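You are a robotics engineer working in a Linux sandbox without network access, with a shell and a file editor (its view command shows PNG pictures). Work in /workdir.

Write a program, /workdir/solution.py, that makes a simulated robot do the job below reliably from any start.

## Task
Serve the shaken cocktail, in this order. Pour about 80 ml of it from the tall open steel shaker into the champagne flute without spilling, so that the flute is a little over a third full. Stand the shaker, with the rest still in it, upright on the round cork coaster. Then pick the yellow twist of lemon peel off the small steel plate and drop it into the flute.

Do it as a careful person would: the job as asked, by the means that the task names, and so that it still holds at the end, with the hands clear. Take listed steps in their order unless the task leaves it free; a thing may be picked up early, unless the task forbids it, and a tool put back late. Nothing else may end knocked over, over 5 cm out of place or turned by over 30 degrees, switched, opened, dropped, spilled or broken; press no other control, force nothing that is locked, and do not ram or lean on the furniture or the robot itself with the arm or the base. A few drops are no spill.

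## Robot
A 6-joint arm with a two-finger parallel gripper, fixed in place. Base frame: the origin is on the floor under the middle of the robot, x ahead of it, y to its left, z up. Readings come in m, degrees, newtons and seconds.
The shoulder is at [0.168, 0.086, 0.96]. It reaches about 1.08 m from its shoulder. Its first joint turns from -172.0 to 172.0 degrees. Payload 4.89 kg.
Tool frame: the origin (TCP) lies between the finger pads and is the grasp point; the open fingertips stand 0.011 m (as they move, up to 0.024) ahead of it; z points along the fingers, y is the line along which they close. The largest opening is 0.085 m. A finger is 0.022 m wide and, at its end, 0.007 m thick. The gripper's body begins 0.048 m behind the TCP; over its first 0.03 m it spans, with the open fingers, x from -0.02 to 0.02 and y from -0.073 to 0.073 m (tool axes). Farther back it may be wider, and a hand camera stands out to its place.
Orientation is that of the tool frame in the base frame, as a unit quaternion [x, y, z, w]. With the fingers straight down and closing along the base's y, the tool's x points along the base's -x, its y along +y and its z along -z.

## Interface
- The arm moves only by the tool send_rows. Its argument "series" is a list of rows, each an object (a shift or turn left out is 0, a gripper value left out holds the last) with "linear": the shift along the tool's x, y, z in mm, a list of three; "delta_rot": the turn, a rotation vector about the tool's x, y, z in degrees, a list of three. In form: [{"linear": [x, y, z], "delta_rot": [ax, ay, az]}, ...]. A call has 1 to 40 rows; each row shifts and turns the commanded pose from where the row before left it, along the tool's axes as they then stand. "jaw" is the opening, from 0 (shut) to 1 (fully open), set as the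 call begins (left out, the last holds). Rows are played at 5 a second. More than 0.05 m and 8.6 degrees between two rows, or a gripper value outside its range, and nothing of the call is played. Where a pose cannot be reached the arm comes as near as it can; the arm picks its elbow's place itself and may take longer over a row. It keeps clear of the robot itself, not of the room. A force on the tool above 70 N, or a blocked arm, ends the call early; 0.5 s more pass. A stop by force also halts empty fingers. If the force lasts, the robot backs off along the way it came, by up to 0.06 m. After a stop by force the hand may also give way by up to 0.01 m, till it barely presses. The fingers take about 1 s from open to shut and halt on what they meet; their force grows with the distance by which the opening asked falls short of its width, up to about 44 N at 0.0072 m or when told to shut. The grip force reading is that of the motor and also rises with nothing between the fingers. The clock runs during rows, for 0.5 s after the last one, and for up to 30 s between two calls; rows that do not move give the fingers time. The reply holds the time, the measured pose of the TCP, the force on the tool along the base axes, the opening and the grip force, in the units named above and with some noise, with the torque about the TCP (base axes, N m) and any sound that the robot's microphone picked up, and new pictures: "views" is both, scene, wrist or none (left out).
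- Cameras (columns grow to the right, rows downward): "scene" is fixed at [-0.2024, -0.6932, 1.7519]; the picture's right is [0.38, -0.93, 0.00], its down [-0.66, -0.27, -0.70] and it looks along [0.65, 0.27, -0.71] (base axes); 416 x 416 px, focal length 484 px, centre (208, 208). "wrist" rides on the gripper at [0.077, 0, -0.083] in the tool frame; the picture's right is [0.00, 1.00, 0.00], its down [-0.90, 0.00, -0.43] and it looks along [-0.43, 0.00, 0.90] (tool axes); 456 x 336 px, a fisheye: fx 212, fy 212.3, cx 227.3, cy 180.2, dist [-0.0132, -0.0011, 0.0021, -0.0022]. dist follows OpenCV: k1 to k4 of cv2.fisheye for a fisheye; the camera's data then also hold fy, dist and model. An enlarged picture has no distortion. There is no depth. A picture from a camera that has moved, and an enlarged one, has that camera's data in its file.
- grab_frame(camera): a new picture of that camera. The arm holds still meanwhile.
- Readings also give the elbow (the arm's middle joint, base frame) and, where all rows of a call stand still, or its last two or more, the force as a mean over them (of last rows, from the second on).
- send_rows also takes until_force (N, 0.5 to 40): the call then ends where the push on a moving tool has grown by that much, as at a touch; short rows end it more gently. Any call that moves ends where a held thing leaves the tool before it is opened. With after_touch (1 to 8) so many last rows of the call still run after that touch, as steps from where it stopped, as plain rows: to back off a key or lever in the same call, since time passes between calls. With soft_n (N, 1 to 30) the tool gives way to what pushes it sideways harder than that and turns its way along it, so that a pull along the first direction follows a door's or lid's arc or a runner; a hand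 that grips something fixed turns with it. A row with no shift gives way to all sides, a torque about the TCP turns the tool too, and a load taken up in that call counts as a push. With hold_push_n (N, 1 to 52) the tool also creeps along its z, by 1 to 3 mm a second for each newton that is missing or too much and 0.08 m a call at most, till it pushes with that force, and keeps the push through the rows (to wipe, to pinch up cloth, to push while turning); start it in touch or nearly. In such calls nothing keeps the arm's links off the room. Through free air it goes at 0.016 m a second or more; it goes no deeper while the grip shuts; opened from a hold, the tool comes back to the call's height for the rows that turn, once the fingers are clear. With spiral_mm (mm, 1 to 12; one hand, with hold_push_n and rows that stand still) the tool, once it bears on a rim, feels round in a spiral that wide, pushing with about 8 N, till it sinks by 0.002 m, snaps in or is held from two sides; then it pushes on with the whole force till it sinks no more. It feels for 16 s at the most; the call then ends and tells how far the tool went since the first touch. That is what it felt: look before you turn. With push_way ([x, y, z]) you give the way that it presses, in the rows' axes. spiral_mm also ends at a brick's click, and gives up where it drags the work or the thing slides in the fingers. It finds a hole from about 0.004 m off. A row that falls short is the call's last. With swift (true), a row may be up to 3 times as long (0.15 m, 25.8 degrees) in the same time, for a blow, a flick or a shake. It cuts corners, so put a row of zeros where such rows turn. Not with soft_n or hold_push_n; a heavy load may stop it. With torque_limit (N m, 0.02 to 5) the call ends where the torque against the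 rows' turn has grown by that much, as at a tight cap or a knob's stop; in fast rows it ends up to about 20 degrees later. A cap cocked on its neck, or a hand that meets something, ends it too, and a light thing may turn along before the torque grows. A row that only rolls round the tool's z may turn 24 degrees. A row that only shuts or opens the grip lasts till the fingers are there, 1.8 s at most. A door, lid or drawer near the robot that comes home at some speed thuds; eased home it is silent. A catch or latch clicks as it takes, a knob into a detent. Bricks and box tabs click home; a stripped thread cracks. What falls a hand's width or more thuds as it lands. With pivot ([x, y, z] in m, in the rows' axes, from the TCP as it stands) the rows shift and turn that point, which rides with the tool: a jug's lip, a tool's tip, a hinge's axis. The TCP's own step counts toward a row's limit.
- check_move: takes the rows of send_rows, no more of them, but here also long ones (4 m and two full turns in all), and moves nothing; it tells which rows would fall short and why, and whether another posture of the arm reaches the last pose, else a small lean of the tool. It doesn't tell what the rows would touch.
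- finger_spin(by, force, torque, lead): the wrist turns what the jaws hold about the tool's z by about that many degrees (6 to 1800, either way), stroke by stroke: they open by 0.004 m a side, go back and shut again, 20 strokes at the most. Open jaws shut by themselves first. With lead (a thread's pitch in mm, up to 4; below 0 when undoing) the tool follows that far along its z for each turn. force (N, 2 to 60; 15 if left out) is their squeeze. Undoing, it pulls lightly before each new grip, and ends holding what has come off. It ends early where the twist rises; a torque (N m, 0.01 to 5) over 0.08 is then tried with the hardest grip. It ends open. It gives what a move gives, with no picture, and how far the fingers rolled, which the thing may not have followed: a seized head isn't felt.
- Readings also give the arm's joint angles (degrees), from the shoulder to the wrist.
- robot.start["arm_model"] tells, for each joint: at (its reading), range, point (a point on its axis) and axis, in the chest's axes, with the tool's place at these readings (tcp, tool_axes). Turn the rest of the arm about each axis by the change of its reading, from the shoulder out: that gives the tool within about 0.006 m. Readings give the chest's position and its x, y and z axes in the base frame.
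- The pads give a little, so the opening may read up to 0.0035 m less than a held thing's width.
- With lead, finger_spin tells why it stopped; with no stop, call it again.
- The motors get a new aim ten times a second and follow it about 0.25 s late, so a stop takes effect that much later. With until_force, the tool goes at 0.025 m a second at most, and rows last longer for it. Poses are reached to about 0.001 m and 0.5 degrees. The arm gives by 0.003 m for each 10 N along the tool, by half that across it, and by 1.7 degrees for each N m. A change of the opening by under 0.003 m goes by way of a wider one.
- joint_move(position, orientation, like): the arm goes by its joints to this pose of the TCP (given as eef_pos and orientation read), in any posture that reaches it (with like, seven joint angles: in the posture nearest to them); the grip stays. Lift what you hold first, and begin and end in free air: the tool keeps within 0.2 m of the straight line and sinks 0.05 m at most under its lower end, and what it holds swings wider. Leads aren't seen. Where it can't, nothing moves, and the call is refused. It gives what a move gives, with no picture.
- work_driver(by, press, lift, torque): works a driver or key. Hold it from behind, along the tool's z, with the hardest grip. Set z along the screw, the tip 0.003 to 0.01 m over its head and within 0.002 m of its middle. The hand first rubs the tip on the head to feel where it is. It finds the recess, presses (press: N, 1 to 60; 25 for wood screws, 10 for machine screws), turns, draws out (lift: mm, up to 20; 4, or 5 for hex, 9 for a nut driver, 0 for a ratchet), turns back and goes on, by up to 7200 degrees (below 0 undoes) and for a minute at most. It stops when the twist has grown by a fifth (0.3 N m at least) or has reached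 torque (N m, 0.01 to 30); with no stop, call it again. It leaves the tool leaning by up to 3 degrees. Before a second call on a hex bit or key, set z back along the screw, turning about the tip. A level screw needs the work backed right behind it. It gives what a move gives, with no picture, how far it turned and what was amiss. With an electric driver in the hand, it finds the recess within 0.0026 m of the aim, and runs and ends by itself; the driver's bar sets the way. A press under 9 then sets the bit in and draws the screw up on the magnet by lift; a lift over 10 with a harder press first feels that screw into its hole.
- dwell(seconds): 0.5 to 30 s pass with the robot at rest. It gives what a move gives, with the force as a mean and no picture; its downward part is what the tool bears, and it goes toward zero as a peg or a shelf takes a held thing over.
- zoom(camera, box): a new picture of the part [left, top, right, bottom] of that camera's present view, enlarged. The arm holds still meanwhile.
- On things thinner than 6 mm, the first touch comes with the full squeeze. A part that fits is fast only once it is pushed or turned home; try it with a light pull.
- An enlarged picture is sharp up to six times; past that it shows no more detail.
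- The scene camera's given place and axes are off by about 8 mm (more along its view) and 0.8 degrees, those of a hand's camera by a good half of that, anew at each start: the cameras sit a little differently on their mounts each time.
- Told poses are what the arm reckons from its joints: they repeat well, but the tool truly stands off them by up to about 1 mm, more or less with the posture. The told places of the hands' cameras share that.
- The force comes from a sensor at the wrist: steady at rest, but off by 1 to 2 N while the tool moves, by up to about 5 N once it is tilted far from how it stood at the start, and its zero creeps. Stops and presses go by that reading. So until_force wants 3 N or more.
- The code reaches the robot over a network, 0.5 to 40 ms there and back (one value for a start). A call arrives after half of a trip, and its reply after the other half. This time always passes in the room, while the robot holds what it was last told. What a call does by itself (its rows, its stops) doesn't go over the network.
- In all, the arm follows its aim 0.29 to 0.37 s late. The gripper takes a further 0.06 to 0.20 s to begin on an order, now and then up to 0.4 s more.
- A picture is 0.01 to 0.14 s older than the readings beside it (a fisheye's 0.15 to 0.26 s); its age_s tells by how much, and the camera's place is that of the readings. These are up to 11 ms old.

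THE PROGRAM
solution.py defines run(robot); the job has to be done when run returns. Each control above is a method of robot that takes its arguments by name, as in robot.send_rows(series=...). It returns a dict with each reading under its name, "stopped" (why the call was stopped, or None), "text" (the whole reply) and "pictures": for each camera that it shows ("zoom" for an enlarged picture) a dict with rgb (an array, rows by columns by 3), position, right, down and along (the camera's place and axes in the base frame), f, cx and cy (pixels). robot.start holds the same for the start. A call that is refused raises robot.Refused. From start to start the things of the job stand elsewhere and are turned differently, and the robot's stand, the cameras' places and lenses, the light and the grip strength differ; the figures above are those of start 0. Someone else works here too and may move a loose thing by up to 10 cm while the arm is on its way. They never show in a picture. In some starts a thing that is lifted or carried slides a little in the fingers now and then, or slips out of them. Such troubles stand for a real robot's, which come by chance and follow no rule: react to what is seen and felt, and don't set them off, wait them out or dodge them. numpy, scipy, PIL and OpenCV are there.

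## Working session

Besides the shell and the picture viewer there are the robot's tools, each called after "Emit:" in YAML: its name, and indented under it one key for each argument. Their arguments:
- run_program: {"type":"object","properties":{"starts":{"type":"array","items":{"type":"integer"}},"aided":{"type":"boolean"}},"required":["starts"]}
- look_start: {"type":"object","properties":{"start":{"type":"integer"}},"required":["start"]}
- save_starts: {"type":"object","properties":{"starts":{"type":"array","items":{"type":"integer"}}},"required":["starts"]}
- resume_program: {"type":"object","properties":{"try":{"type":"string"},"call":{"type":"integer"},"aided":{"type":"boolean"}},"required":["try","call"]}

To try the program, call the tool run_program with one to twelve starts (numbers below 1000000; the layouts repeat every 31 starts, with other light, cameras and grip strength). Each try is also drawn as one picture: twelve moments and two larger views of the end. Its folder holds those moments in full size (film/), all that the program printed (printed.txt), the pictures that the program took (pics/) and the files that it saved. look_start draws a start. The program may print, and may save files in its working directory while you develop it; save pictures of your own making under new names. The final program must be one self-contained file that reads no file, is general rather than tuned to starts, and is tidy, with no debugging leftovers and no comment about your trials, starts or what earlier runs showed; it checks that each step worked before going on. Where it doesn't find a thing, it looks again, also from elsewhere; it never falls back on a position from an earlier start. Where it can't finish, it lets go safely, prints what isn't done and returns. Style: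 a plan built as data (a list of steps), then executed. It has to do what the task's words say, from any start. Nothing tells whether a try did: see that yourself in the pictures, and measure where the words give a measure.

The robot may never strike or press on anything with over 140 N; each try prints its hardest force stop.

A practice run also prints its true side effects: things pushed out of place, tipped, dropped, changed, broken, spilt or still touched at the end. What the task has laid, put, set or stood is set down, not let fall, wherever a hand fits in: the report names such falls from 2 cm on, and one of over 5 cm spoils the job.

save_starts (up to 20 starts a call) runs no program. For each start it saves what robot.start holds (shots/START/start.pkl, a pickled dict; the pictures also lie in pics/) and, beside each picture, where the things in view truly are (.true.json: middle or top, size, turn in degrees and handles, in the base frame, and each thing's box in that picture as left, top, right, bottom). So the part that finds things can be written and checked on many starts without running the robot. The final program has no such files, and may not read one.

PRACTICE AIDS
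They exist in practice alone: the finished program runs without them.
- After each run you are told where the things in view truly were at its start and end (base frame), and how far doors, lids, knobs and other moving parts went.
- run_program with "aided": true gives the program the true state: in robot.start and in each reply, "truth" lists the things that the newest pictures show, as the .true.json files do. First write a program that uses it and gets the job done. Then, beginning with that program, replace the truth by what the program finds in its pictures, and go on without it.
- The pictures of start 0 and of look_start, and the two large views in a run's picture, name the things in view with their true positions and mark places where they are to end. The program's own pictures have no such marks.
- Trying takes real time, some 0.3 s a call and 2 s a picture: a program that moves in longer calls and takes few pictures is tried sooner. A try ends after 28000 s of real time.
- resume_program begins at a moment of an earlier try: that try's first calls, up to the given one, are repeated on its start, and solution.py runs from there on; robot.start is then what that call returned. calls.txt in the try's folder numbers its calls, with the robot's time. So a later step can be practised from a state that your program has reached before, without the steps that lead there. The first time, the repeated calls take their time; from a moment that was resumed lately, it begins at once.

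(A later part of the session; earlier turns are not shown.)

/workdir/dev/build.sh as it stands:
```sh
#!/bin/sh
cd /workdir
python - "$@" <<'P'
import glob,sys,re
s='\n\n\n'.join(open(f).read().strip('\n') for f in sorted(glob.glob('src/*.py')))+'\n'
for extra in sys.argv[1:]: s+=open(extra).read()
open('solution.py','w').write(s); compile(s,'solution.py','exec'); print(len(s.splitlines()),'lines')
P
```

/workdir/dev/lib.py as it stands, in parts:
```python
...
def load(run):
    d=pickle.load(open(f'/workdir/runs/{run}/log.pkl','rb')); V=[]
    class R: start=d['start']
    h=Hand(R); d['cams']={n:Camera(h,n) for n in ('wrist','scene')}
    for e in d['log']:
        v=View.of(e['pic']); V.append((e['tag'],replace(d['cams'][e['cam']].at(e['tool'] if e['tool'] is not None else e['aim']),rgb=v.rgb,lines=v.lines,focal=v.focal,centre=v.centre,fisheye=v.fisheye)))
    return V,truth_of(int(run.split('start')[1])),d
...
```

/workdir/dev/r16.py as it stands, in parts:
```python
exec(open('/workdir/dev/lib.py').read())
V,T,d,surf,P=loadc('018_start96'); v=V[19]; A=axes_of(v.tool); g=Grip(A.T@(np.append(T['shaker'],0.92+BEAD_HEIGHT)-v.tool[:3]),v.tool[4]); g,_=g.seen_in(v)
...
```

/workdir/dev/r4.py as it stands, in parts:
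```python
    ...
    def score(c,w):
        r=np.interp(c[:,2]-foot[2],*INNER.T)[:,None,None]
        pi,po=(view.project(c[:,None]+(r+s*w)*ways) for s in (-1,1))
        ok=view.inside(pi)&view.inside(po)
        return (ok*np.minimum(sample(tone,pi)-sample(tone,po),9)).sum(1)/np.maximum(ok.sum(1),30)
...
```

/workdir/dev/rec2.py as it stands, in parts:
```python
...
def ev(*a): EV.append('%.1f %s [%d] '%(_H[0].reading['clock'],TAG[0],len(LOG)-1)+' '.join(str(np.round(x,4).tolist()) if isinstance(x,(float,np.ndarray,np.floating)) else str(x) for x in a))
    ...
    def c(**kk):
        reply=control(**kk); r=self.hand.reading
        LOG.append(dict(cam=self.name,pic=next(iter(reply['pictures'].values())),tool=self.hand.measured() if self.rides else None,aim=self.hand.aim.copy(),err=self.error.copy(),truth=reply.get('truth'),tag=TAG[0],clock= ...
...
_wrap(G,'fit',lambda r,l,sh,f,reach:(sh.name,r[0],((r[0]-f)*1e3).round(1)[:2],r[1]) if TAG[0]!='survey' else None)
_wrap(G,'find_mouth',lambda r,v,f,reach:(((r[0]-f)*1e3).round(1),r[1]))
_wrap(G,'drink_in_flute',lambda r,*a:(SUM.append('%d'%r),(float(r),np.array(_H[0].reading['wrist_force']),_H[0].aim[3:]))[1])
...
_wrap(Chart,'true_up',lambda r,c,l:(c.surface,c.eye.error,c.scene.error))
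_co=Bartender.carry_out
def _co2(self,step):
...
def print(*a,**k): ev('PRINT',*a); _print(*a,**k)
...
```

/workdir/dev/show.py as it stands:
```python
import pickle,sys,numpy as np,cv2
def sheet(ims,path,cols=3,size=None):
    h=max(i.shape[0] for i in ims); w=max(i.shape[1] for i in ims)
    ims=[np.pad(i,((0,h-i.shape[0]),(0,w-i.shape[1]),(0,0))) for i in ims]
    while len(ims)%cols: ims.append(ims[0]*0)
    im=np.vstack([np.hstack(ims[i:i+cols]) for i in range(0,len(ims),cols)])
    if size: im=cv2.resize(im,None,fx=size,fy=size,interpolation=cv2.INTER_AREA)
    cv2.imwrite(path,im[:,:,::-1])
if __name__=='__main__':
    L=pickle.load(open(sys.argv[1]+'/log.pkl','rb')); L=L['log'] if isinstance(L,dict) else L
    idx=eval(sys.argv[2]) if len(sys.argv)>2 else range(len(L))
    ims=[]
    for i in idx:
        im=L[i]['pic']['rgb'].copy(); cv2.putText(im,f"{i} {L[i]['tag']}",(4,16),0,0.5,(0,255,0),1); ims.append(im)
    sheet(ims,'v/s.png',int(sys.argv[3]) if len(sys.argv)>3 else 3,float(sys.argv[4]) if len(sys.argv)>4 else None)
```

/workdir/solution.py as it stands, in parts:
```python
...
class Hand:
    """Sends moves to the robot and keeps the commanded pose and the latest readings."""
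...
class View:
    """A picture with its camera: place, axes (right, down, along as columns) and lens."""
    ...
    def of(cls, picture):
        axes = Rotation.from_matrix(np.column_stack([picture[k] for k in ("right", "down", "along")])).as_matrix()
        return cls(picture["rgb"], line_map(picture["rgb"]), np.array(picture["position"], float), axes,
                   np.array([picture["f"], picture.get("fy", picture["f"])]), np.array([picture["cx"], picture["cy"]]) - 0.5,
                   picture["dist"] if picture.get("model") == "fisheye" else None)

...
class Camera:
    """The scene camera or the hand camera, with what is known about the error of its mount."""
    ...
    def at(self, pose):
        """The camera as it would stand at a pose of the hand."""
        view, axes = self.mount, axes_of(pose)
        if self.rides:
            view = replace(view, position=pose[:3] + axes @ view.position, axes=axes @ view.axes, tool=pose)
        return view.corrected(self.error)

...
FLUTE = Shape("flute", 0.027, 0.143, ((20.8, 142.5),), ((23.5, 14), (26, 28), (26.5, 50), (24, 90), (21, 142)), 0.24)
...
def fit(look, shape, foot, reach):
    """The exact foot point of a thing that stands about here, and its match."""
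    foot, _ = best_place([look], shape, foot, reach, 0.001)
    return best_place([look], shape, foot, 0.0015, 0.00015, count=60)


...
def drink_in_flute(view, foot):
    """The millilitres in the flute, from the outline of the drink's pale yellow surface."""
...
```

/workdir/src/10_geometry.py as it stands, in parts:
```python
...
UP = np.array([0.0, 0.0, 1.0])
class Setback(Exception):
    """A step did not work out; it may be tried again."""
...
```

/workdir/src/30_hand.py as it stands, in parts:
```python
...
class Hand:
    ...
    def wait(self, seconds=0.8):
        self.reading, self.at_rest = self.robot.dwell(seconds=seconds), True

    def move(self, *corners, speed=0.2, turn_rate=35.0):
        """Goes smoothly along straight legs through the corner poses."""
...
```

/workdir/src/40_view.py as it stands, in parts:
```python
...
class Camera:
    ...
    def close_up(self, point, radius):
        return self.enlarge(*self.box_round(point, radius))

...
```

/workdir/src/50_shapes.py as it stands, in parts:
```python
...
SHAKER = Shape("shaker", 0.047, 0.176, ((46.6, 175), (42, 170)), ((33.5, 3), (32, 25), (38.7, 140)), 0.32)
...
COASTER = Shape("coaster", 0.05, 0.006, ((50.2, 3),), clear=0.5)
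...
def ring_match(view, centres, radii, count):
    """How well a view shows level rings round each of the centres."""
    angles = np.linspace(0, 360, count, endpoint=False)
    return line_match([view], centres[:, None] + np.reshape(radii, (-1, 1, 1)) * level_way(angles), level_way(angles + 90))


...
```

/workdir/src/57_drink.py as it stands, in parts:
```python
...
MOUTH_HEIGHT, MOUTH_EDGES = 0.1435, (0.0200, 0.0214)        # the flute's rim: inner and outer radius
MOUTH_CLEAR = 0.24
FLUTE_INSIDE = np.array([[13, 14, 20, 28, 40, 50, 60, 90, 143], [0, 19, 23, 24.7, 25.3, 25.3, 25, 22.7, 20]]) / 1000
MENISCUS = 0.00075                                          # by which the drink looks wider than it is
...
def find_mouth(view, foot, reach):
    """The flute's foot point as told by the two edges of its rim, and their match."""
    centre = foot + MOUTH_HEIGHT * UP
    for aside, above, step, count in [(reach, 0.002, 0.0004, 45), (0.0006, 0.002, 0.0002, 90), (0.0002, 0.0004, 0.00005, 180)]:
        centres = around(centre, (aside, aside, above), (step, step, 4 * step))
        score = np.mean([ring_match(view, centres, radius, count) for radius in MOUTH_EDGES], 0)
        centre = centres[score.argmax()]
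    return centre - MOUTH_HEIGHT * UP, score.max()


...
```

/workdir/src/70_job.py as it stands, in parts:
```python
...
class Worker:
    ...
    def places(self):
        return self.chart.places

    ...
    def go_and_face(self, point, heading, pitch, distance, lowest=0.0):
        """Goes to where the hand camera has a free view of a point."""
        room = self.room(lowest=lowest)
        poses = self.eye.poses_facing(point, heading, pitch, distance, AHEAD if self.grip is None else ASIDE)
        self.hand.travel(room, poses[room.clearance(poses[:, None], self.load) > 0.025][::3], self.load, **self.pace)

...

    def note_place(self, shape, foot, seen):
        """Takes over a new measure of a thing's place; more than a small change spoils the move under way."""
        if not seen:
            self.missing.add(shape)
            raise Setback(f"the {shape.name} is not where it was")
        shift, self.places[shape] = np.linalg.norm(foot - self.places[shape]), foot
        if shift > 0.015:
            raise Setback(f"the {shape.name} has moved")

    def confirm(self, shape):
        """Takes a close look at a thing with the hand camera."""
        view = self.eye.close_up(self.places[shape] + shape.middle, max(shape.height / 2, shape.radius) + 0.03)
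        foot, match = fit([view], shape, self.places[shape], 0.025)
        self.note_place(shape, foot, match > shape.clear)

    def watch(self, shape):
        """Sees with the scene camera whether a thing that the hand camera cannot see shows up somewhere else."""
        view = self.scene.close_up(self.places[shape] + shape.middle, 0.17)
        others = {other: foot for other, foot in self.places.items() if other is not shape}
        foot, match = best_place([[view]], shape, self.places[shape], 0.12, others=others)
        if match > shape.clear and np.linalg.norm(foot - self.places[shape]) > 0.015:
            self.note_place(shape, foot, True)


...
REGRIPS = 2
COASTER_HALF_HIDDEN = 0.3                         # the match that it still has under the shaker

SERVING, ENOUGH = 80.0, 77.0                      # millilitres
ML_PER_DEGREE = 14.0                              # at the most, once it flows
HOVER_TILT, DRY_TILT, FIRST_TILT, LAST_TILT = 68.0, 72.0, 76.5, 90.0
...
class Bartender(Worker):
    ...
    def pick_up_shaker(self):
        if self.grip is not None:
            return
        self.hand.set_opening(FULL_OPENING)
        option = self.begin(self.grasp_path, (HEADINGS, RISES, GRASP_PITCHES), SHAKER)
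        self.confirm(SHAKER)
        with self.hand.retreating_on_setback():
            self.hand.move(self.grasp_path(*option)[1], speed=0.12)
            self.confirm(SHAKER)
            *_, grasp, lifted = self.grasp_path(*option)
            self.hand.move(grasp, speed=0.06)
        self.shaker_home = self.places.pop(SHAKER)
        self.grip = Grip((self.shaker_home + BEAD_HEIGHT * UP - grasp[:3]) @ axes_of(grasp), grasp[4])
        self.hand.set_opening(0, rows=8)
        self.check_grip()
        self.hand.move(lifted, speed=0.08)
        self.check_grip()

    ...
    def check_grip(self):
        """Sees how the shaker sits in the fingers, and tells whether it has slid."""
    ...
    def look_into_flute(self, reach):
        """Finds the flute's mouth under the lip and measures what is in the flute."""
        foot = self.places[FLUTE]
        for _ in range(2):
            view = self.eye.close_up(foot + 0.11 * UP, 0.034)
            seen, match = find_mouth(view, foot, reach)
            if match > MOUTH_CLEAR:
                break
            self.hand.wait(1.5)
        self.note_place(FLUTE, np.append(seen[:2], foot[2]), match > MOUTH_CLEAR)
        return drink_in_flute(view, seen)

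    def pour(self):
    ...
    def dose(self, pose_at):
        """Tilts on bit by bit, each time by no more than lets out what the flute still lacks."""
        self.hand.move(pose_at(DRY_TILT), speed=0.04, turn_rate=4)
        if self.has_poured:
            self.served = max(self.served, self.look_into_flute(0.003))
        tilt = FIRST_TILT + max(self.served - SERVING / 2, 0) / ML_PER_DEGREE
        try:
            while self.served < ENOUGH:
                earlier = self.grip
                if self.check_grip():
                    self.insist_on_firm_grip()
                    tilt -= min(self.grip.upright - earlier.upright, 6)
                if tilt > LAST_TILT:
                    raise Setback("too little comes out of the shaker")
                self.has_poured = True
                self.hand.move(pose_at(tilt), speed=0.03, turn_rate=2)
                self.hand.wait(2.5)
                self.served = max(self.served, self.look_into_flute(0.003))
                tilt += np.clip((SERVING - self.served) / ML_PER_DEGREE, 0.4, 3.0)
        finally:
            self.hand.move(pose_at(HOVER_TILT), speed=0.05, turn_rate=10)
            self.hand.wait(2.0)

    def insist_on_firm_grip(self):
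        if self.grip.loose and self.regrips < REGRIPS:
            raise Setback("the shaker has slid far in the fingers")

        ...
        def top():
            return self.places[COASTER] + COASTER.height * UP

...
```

```bash
cd /workdir; ls runs | tail -4; cat runs/019_start127/ev.txt | cut -c1-190
```

```text
018_start97
018_start98
019_start124
019_start127
3.2 survey [3] best_place plate 1 [0.513, -0.6466, 0.92] 0.7177
3.2 survey [3] best_place coaster 1 [0.489, -0.4306, 0.92] 0.6469
3.2 survey [3] best_place shaker 1 [0.201, -0.5776, 0.92] 0.4316
3.2 survey [3] best_place bottle 1 [0.123, -0.0076, 0.92] 0.3434
17.3 survey [11] best_place plate 2 [0.519, -0.6526, 0.92] 0.6895
17.3 survey [11] best_place coaster 2 [0.497, -0.4426, 0.92] 0.8908
17.3 survey [11] best_place jigger 2 [0.332, -0.4896, 0.92] 0.5819
17.3 survey [11] best_place shaker 2 [0.216, -0.5856, 0.92] 0.4597
17.3 survey [11] best_place bottle 2 [0.125, -0.4236, 0.92] 0.4243
40.1 survey [15] true_up 0.9216 [0.0028, 0.0006, 0.0005, 0.0028, 0.006, 0.0016] [0.0013, -0.0074, -0.0019, -0.0026, -0.0008, 0.0106]
40.1 survey [15] best_place flute 4 [0.2078, -0.7528, 0.9216] 0.3054
62.9 pick_up_shaker [15] begin shaker [170.0, 0.165, 32.0] 0.0597
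64.2 pick_up_shaker [16] fit shaker [0.2121, -0.5944, 0.9216] [-1.0, -1.4] 0.5441
68.2 pick_up_shaker [17] fit shaker [0.2122, -0.5937, 0.9216] [0.1, 0.7] 0.4374
75.0 pick_up_shaker [18] seen_in [53.9, 0.3, -28.5] 32.5 d 4.9 0.5093 pitch 31.8552 open 0.0748 [1.2, 1.5, 0.9]
81.8 pick_up_shaker [19] seen_in [53.9, 0.3, -28.5] 32.5 d 4.9 0.5357 pitch 31.8641 open 0.0748 [0.6, 1.8, -3.0]
93.0 pour [20] seen_in [54.3, 0.3, -28.5] 32.0 d 4.6 0.5572 pitch 62.2692 open 0.0748 [0.6, 0.3, -3.3]
93.0 pour [21] fit flute [0.2103, -0.7535, 0.9216] [2.5, -0.7] 0.4907
99.9 pour [21] begin flute [-130.0, 25.0] 0.0479
105.7 pour [22] seen_in [53.7, 0.3, -29.4] 34.25 d 5.9 0.5976 pitch 98.2752 open 0.0748 [-0.5, 0.1, -3.1]
105.7 pour [23] find_mouth [-3.5, -1.9, 0.3] 0.4289
105.7 pour [23] drink_in_flute 0.0 [-0.5, 0.1, -3.1] [-120.0914, 98.473, 23.0693]
112.3 pour [24] seen_in [53.7, 0.3, -29.4] 34.25 d 5.9 0.5835 pitch 102.7038 open 0.0748 [0.1, -0.1, -3.5]
121.4 pour [25] find_mouth [0.0, -0.3, -2.2] 0.2582
121.4 pour [25] drink_in_flute 0.0 [-0.1, 0.3, -2.9] [-123.7874, 107.6633, 24.264]
121.4 pour [26] seen_in [53.4, 0.3, -29.5] 34.75 d 6.2 0.579 pitch 107.3235 open 0.0748 [-0.1, 0.3, -2.9]
129.5 pour [27] find_mouth [-0.4, 0.0, -1.6] 0.3332
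129.5 pour [27] drink_in_flute 16.2962 [-0.5, 0.5, -3.2] [-125.1428, 110.9424, 24.5534]
129.5 pour [28] seen_in [53.4, 0.3, -29.4] 34.5 d 6.0 0.5537 pitch 110.962 open 0.0748 [-0.5, 0.5, -3.2]
137.7 pour [29] find_mouth [0.2, -0.3, -0.7] 0.4239
137.7 pour [29] drink_in_flute 54.3852 [0.0, 0.5, -3.0] [-126.517, 114.2349, 24.7716]
137.7 pour [30] seen_in [53.4, 0.3, -29.4] 34.5 d 6.0 0.5396 pitch 114.236 open 0.0748 [0.0, 0.5, -3.0]
144.7 pour [31] find_mouth [-0.1, -0.1, -0.7] 0.421
144.7 pour [31] drink_in_flute 76.9454 [-0.4, 0.2, -2.6] [-127.362, 116.2479, 24.8693]
144.7 pour [32] seen_in [54.1, 0.0, -29.1] 33.0 d 5.1 0.5507 pitch 116.0052 open 0.0748 [-0.4, 0.2, -2.6]
151.0 pour [33] find_mouth [-0.0, 0.0, -0.8] 0.4355
151.0 pour [33] drink_in_flute 85.8369 [-0.8, 0.0, -2.3] [-127.5473, 116.6883, 24.8871]
187.6 stand_shaker [34] seen_in [51.6, 0.0, -33.6] 44.0 d 11.7 0.5393 pitch 62.4853 open 0.0743 [0.9, -0.4, -2.2]
187.6 stand_shaker [35] fit coaster [0.4974, -0.4476, 0.9216] [-0.3, -0.5] 0.796
194.6 stand_shaker [35] begin coaster [-45.0, 0.165] 0.0494
195.9 stand_shaker [36] seen_in [54.4, 0.0, -28.9] 45.75 d 18.8 0.5511 pitch 44.3086 open 0.0739 [0.3, -0.8, -2.0]
200.7 stand_shaker [37] best_place coaster 1 [0.5014, -0.4456, 0.9216] 0.4807
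202.0 stand_shaker [38] seen_in [54.4, 0.3, -28.6] 45.75 d 19.0 0.5335 pitch 45.9781 open 0.0739 [0.9, -0.3, -1.8]
209.5 stand_shaker [38] play stopped in row 17: the force on the tool changed by as much as was asked; the commanded pose now lies on the row's line, as far along as the tool got
209.5 stand_shaker [38] touch_down -0.032 [0.4834, -0.4332, 1.0417]
218.6 stand_shaker [39] fit shaker [0.4962, -0.4453, 0.9276] [-0.3, 1.5] 0.423
218.6 stand_shaker [40] fit coaster [0.4975, -0.4468, 0.9216] [0.1, 0.9] 0.383
227.0 pick_up_twist [41] fit plate [0.5194, -0.66, 0.9216] [-0.4, -0.5] 0.7398
227.0 pick_up_twist [42] find_twist [0.5172, -0.6602, 0.9271] 177.2467
231.2 pick_up_twist [42] begin plate [180.0, 90.0] 0.059
232.5 pick_up_twist [43] find_twist [0.5199, -0.6601, 0.9271] 174.255
239.0 pick_up_twist [43] play stopped in row 18: the force on the tool changed by as much as was asked; the commanded pose now lies on the row's line, as far along as the tool got
239.0 pick_up_twist [43] touch_down -0.0716 [0.5198, -0.66, 0.9445]
245.1 pick_up_twist [43] play stopped in row 7: the held thing left the tool; the commanded pose is now the measured one
248.1 pick_up_twist [43] PRINT Could not pick up the twist: stopped in row 7: the held thing left the tool; the commanded pose is now the measured one
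257.1 pick_up_twist [44] fit plate [0.5201, -0.6599, 0.9216] [0.7, 0.1] 0.7565
257.1 pick_up_twist [45] find_twist [0.5086, -0.6638, 0.9271] -143.7249
262.8 pick_up_twist [45] begin plate [180.0, 90.0] 0.0619
264.1 pick_up_twist [46] find_twist [0.5095, -0.6631, 0.9271] -148.01
271.0 pick_up_twist [46] play stopped in row 19: the force on the tool changed by as much as was asked; the commanded pose now lies on the row's line, as far along as the tool got
271.0 pick_up_twist [46] touch_down -0.0716 [0.5097, -0.6631, 0.9445]
278.9 pick_up_twist [47] check_twist [-0.0005, 0.0, 0.021] 0.0239
289.3 drop_twist [47] begin flute [-165.0, 38.0] 0.0632
290.6 drop_twist [48] fit flute [0.2084, -0.7562, 0.9216] [2.1, -0.1] 0.5932
294.4 drop_twist [49] check_twist [-0.0005, 0.0, 0.021] 0.0239
294.4 drop_twist [50] fit flute [0.207, -0.7546, 0.9216] [-1.5, 1.6] 0.5902
305.7 drop_twist [51] fit flute [0.2077, -0.7565, 0.9216] [0.7, -1.9] 0.6064
305.7 drop_twist [52] find_twist none
309.8 drop_twist [53] find_twist none
309.8 drop_twist [53] PRINT Served 86 ml with the twist; the shaker stands on the coaster.
```

View /workdir/runs/019_start127/film.png

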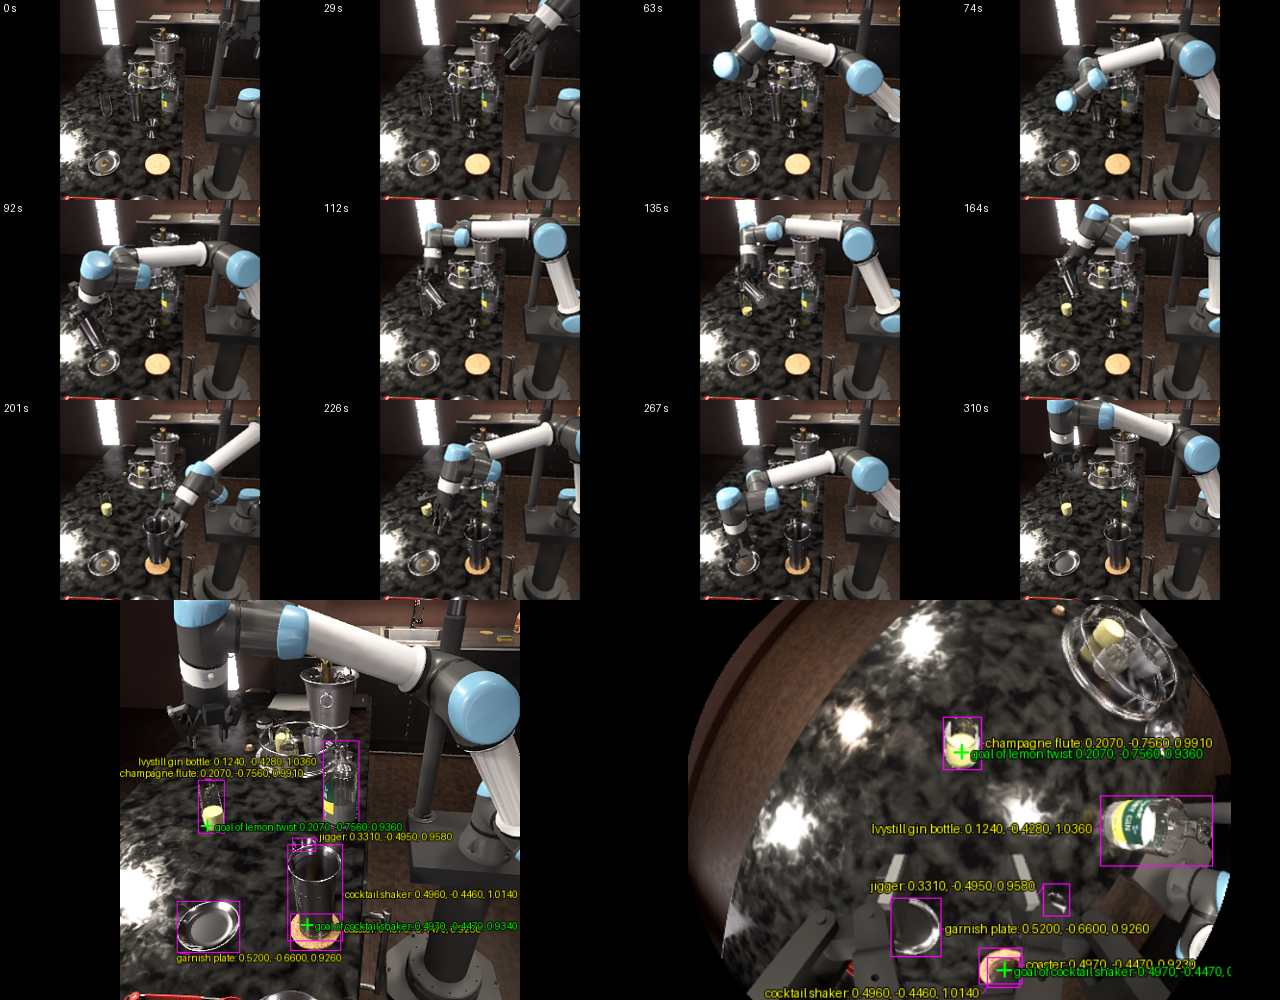

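```bash
cd /workdir
cat > dev/lib2.py <<'E'
exec(open('/workdir/dev/lib.py').read())
def load2(run):
    d=pickle.load(open(f'/workdir/runs/{run}/log.pkl','rb')); V=[]
    class R: start=d['start']
    h=Hand(R); cams={n:Camera(h,n) for n in ('wrist','scene')}
    for e in d['log']:
        v=View.of(e['pic']); c=cams[e['cam']]; c.error=e['err']
        V.append(replace(c.at(e['tool'] if e['tool'] is not None else e['aim']),rgb=v.rgb,lines=v.lines,focal=v.focal,centre=v.centre,fisheye=v.fisheye))
    return V,d
def runs(pat): return sorted((p.split('/')[-2] for p in glob.glob(f'/workdir/runs/{pat}/log.pkl')),key=lambda r:(r[:3],int(r.split('start')[1])))
def evs(d,key): return [(int(e.split('[')[1].split(']')[0]),e) for e in d['ev'] if key in e]
E
cat > dev/lev.py <<'E'
"""final level from the side (scene camera, and the hand camera on the way to the drop)"""
exec(open('/workdir/dev/lib2.py').read())
for run in runs(sys.argv[1]):
    V,d=load2(run); f=d['places']['flute']; out=[]
    for i,e in evs(d,'fit flute'):
        if 'drop' in e: out.append('%d'%drink_in_flute(V[i],fit([V[i]],FLUTE,f,0.005)[0]))
    dr=evs(d,'drink_in'); F=[eval(e[e.index('[',e.index('drink_in')):].split(']')[0]+']')[2] for _,e in dr]
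    print(run,'own',dr[-1][1].split()[4][:4] if dr else None,'scene %d'%drink_in_flute(V[-1],f),'drop views',*out,'Fz',F)
E
python dev/lev.py '019_*'; python dev/show.py runs/019_start127 "[23,25,29,33,34,36,40,54]" 4 0.8
```

```text
019_start124 own 81.8 scene 88 drop views 81 79 84 Fz [-2.3, -2.5, -1.4, -1.5, -1.3]
019_start127 own 85.8 scene 86 drop views 82 80 85 Fz [-3.1, -2.9, -3.2, -3.0, -2.6, -2.3]
```

View /workdir/v/s.png

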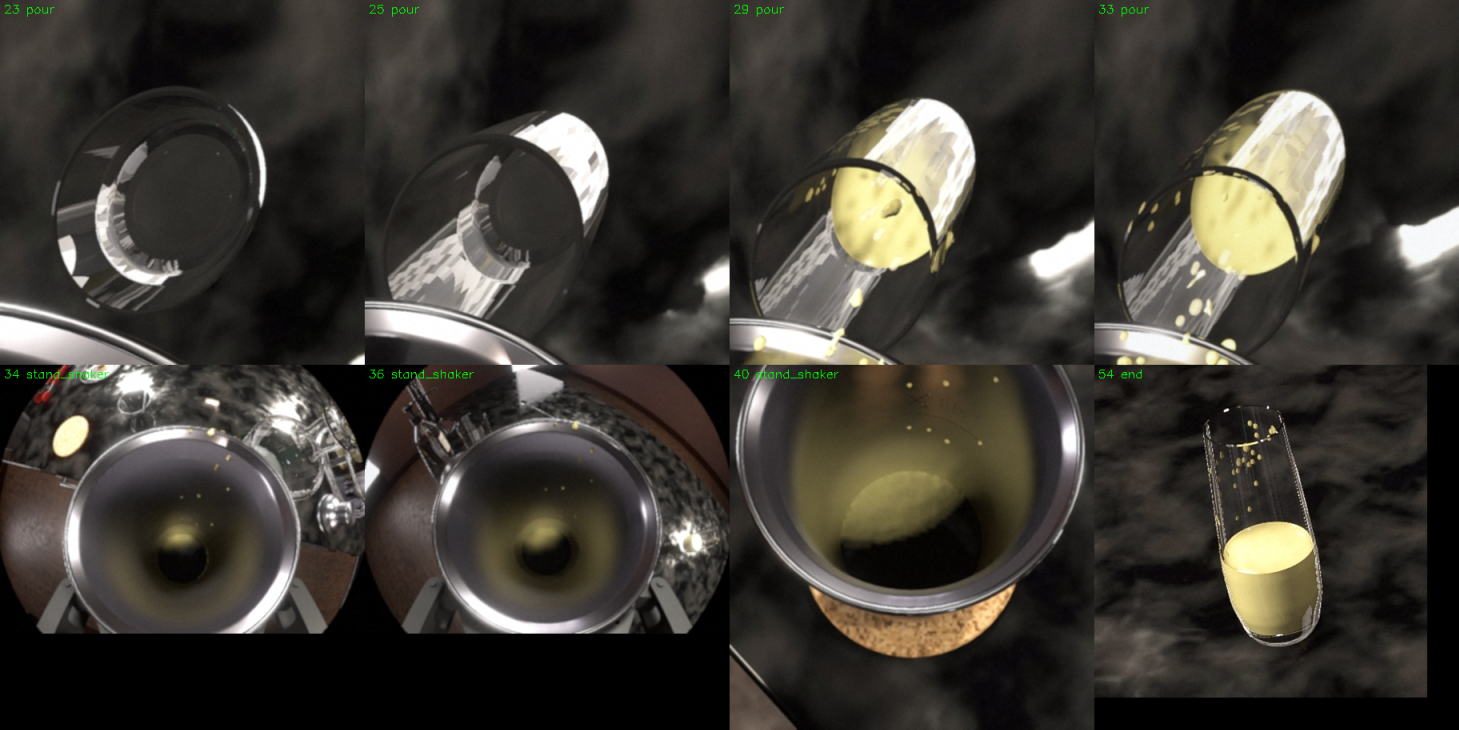

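```bash
cd /workdir; cat > dev/sub.py <<'E'
def sub(p,*pairs):
    p='/workdir/'+p; s=open(p).read()
    for a,b in pairs:
        assert s.count(a)==1,(s.count(a),a); s=s.replace(a,b)
    open(p,'w').write(s)
E
python - <<'E'
exec(open('/workdir/dev/sub.py').read())
sub('src/57_drink.py',('MOUTH_CLEAR = 0.24\n',''),
('''    """The flute's foot point as told by the two edges of its rim, and their match."""''','''    """The flute's foot point as told by the two edges of its rim, or None; where it is expected, a faint rim will do."""'''),
('''    return centre - MOUTH_HEIGHT * UP, score.max()
''','''    seen = centre - MOUTH_HEIGHT * UP
    return seen if score.max() > (0.18 if np.linalg.norm((seen - foot)[:2]) < 0.005 else 0.25) else None
'''))
sub('src/70_job.py',
('''            seen, match = find_mouth(view, foot, reach)
            if match > MOUTH_CLEAR:
                break
            self.hand.wait(1.5)
        self.note_place(FLUTE, np.append(seen[:2], foot[2]), match > MOUTH_CLEAR)
        return drink_in_flute(view, seen)
''','''            seen = find_mouth(view, foot, reach)
            if seen is not None:
                self.note_place(FLUTE, np.append(seen[:2], foot[2]))
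                return drink_in_flute(view, seen)
            self.hand.wait(1.5)
        self.note_missing(FLUTE)
'''),
('''    def note_place(self, shape, foot, seen):
        """Takes over a new measure of a thing's place; more than a small change spoils the move under way."""
        if not seen:
            self.missing.add(shape)
            raise Setback(f"the {shape.name} is not where it was")
''','''    def note_missing(self, shape):
        self.missing.add(shape)
        raise Setback(f"the {shape.name} is not where it was")

    def note_place(self, shape, foot):
        """Takes over a new measure of a thing's place; more than a small change spoils the move under way."""
'''),
('''    def confirm(self, shape):
        """Takes a close look at a thing with the hand camera."""
''','''    def confirm(self, shape, share=1.0):
        """Takes a close look with the hand camera at a thing, of which this share at least should show."""
'''),
('''        self.note_place(shape, foot, match > shape.clear)
''','''        if match < share * shape.clear:
            self.note_missing(shape)
        self.note_place(shape, foot)
'''),
('self.note_place(shape, foot, True)','self.note_place(shape, foot)'),
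('''COASTER_HALF_HIDDEN = 0.3                         # the match that it still has under the shaker
''',''),
('''        self.confirm(SHAKER)
        view = self.eye.close_up(top(), 0.08)
        foot, match = fit([view], COASTER, self.places[COASTER], 0.025)
        if match < COASTER_HALF_HIDDEN:
            self.places[SHAKER][2] = self.chart.surface
        self.note_place(COASTER, foot, match >= COASTER_HALF_HIDDEN)
''','''        self.go_and_face(top() + SHAKER.middle, self.hand.aim[3], 40, 0.32)
        try:
            self.confirm(COASTER, share=0.65)
        except Setback:
            self.places[SHAKER][2] = self.chart.surface
            raise
        self.confirm(SHAKER)
'''),
('''            while self.served < ENOUGH:
                earlier = self.grip
                if self.check_grip():
                    self.insist_on_firm_grip()
                    tilt -= min(self.grip.upright - earlier.upright, 6)
                if tilt > LAST_TILT:
                    raise Setback("too little comes out of the shaker")
                self.has_poured = True
                self.hand.move(pose_at(tilt), speed=0.03, turn_rate=2)
                self.hand.wait(2.5)
                self.served = max(self.served, self.look_into_flute(0.003))
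                tilt += np.clip((SERVING - self.served) / ML_PER_DEGREE, 0.4, 3.0)
''','''            while self.served < ENOUGH:
                self.insist_on_firm_grip()
                if tilt > LAST_TILT:
                    raise Setback("too little comes out of the shaker")
                self.has_poured = True
                self.hand.move(pose_at(tilt), speed=0.03, turn_rate=2)
                self.hand.wait(2.0)
                upright = self.grip.upright
                self.check_grip()
                self.served = max(self.served, self.look_into_flute(0.003))
                tilt += min((SERVING - self.served) / ML_PER_DEGREE, 3.0) - min(self.grip.upright - upright, 6)
'''),
('''        self.hand.move(pose_at(DRY_TILT), speed=0.04, turn_rate=4)
''','''        self.hand.move(pose_at(DRY_TILT), speed=0.04, turn_rate=4)
        self.check_grip()
'''),
('80.0, 77.0 ','80.0, 76.0 '))
sub('dev/rec2.py',("lambda r,v,f,reach:(((r[0]-f)*1e3).round(1),r[1]))","lambda r,v,f,reach:('none',) if r is None else (((r-f)*1e3).round(1),float(np.mean([ring_match(v,(r+MOUTH_HEIGHT*UP)[None],q,180) for q in MOUTH_EDGES]))))"),
("_co=Bartender","""_dose=Bartender.dose
def _dose2(self,p):
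    self.hand.wait(2); a=self.hand.reading['wrist_force']; _dose(self,p); ev('weight',np.array(self.hand.reading['wrist_force'])-a,self.served)
Bartender.dose=_dose2
_co=Bartender"""))
E
dev/build.sh dev/rec2.py
```

```text
1380 lines
```

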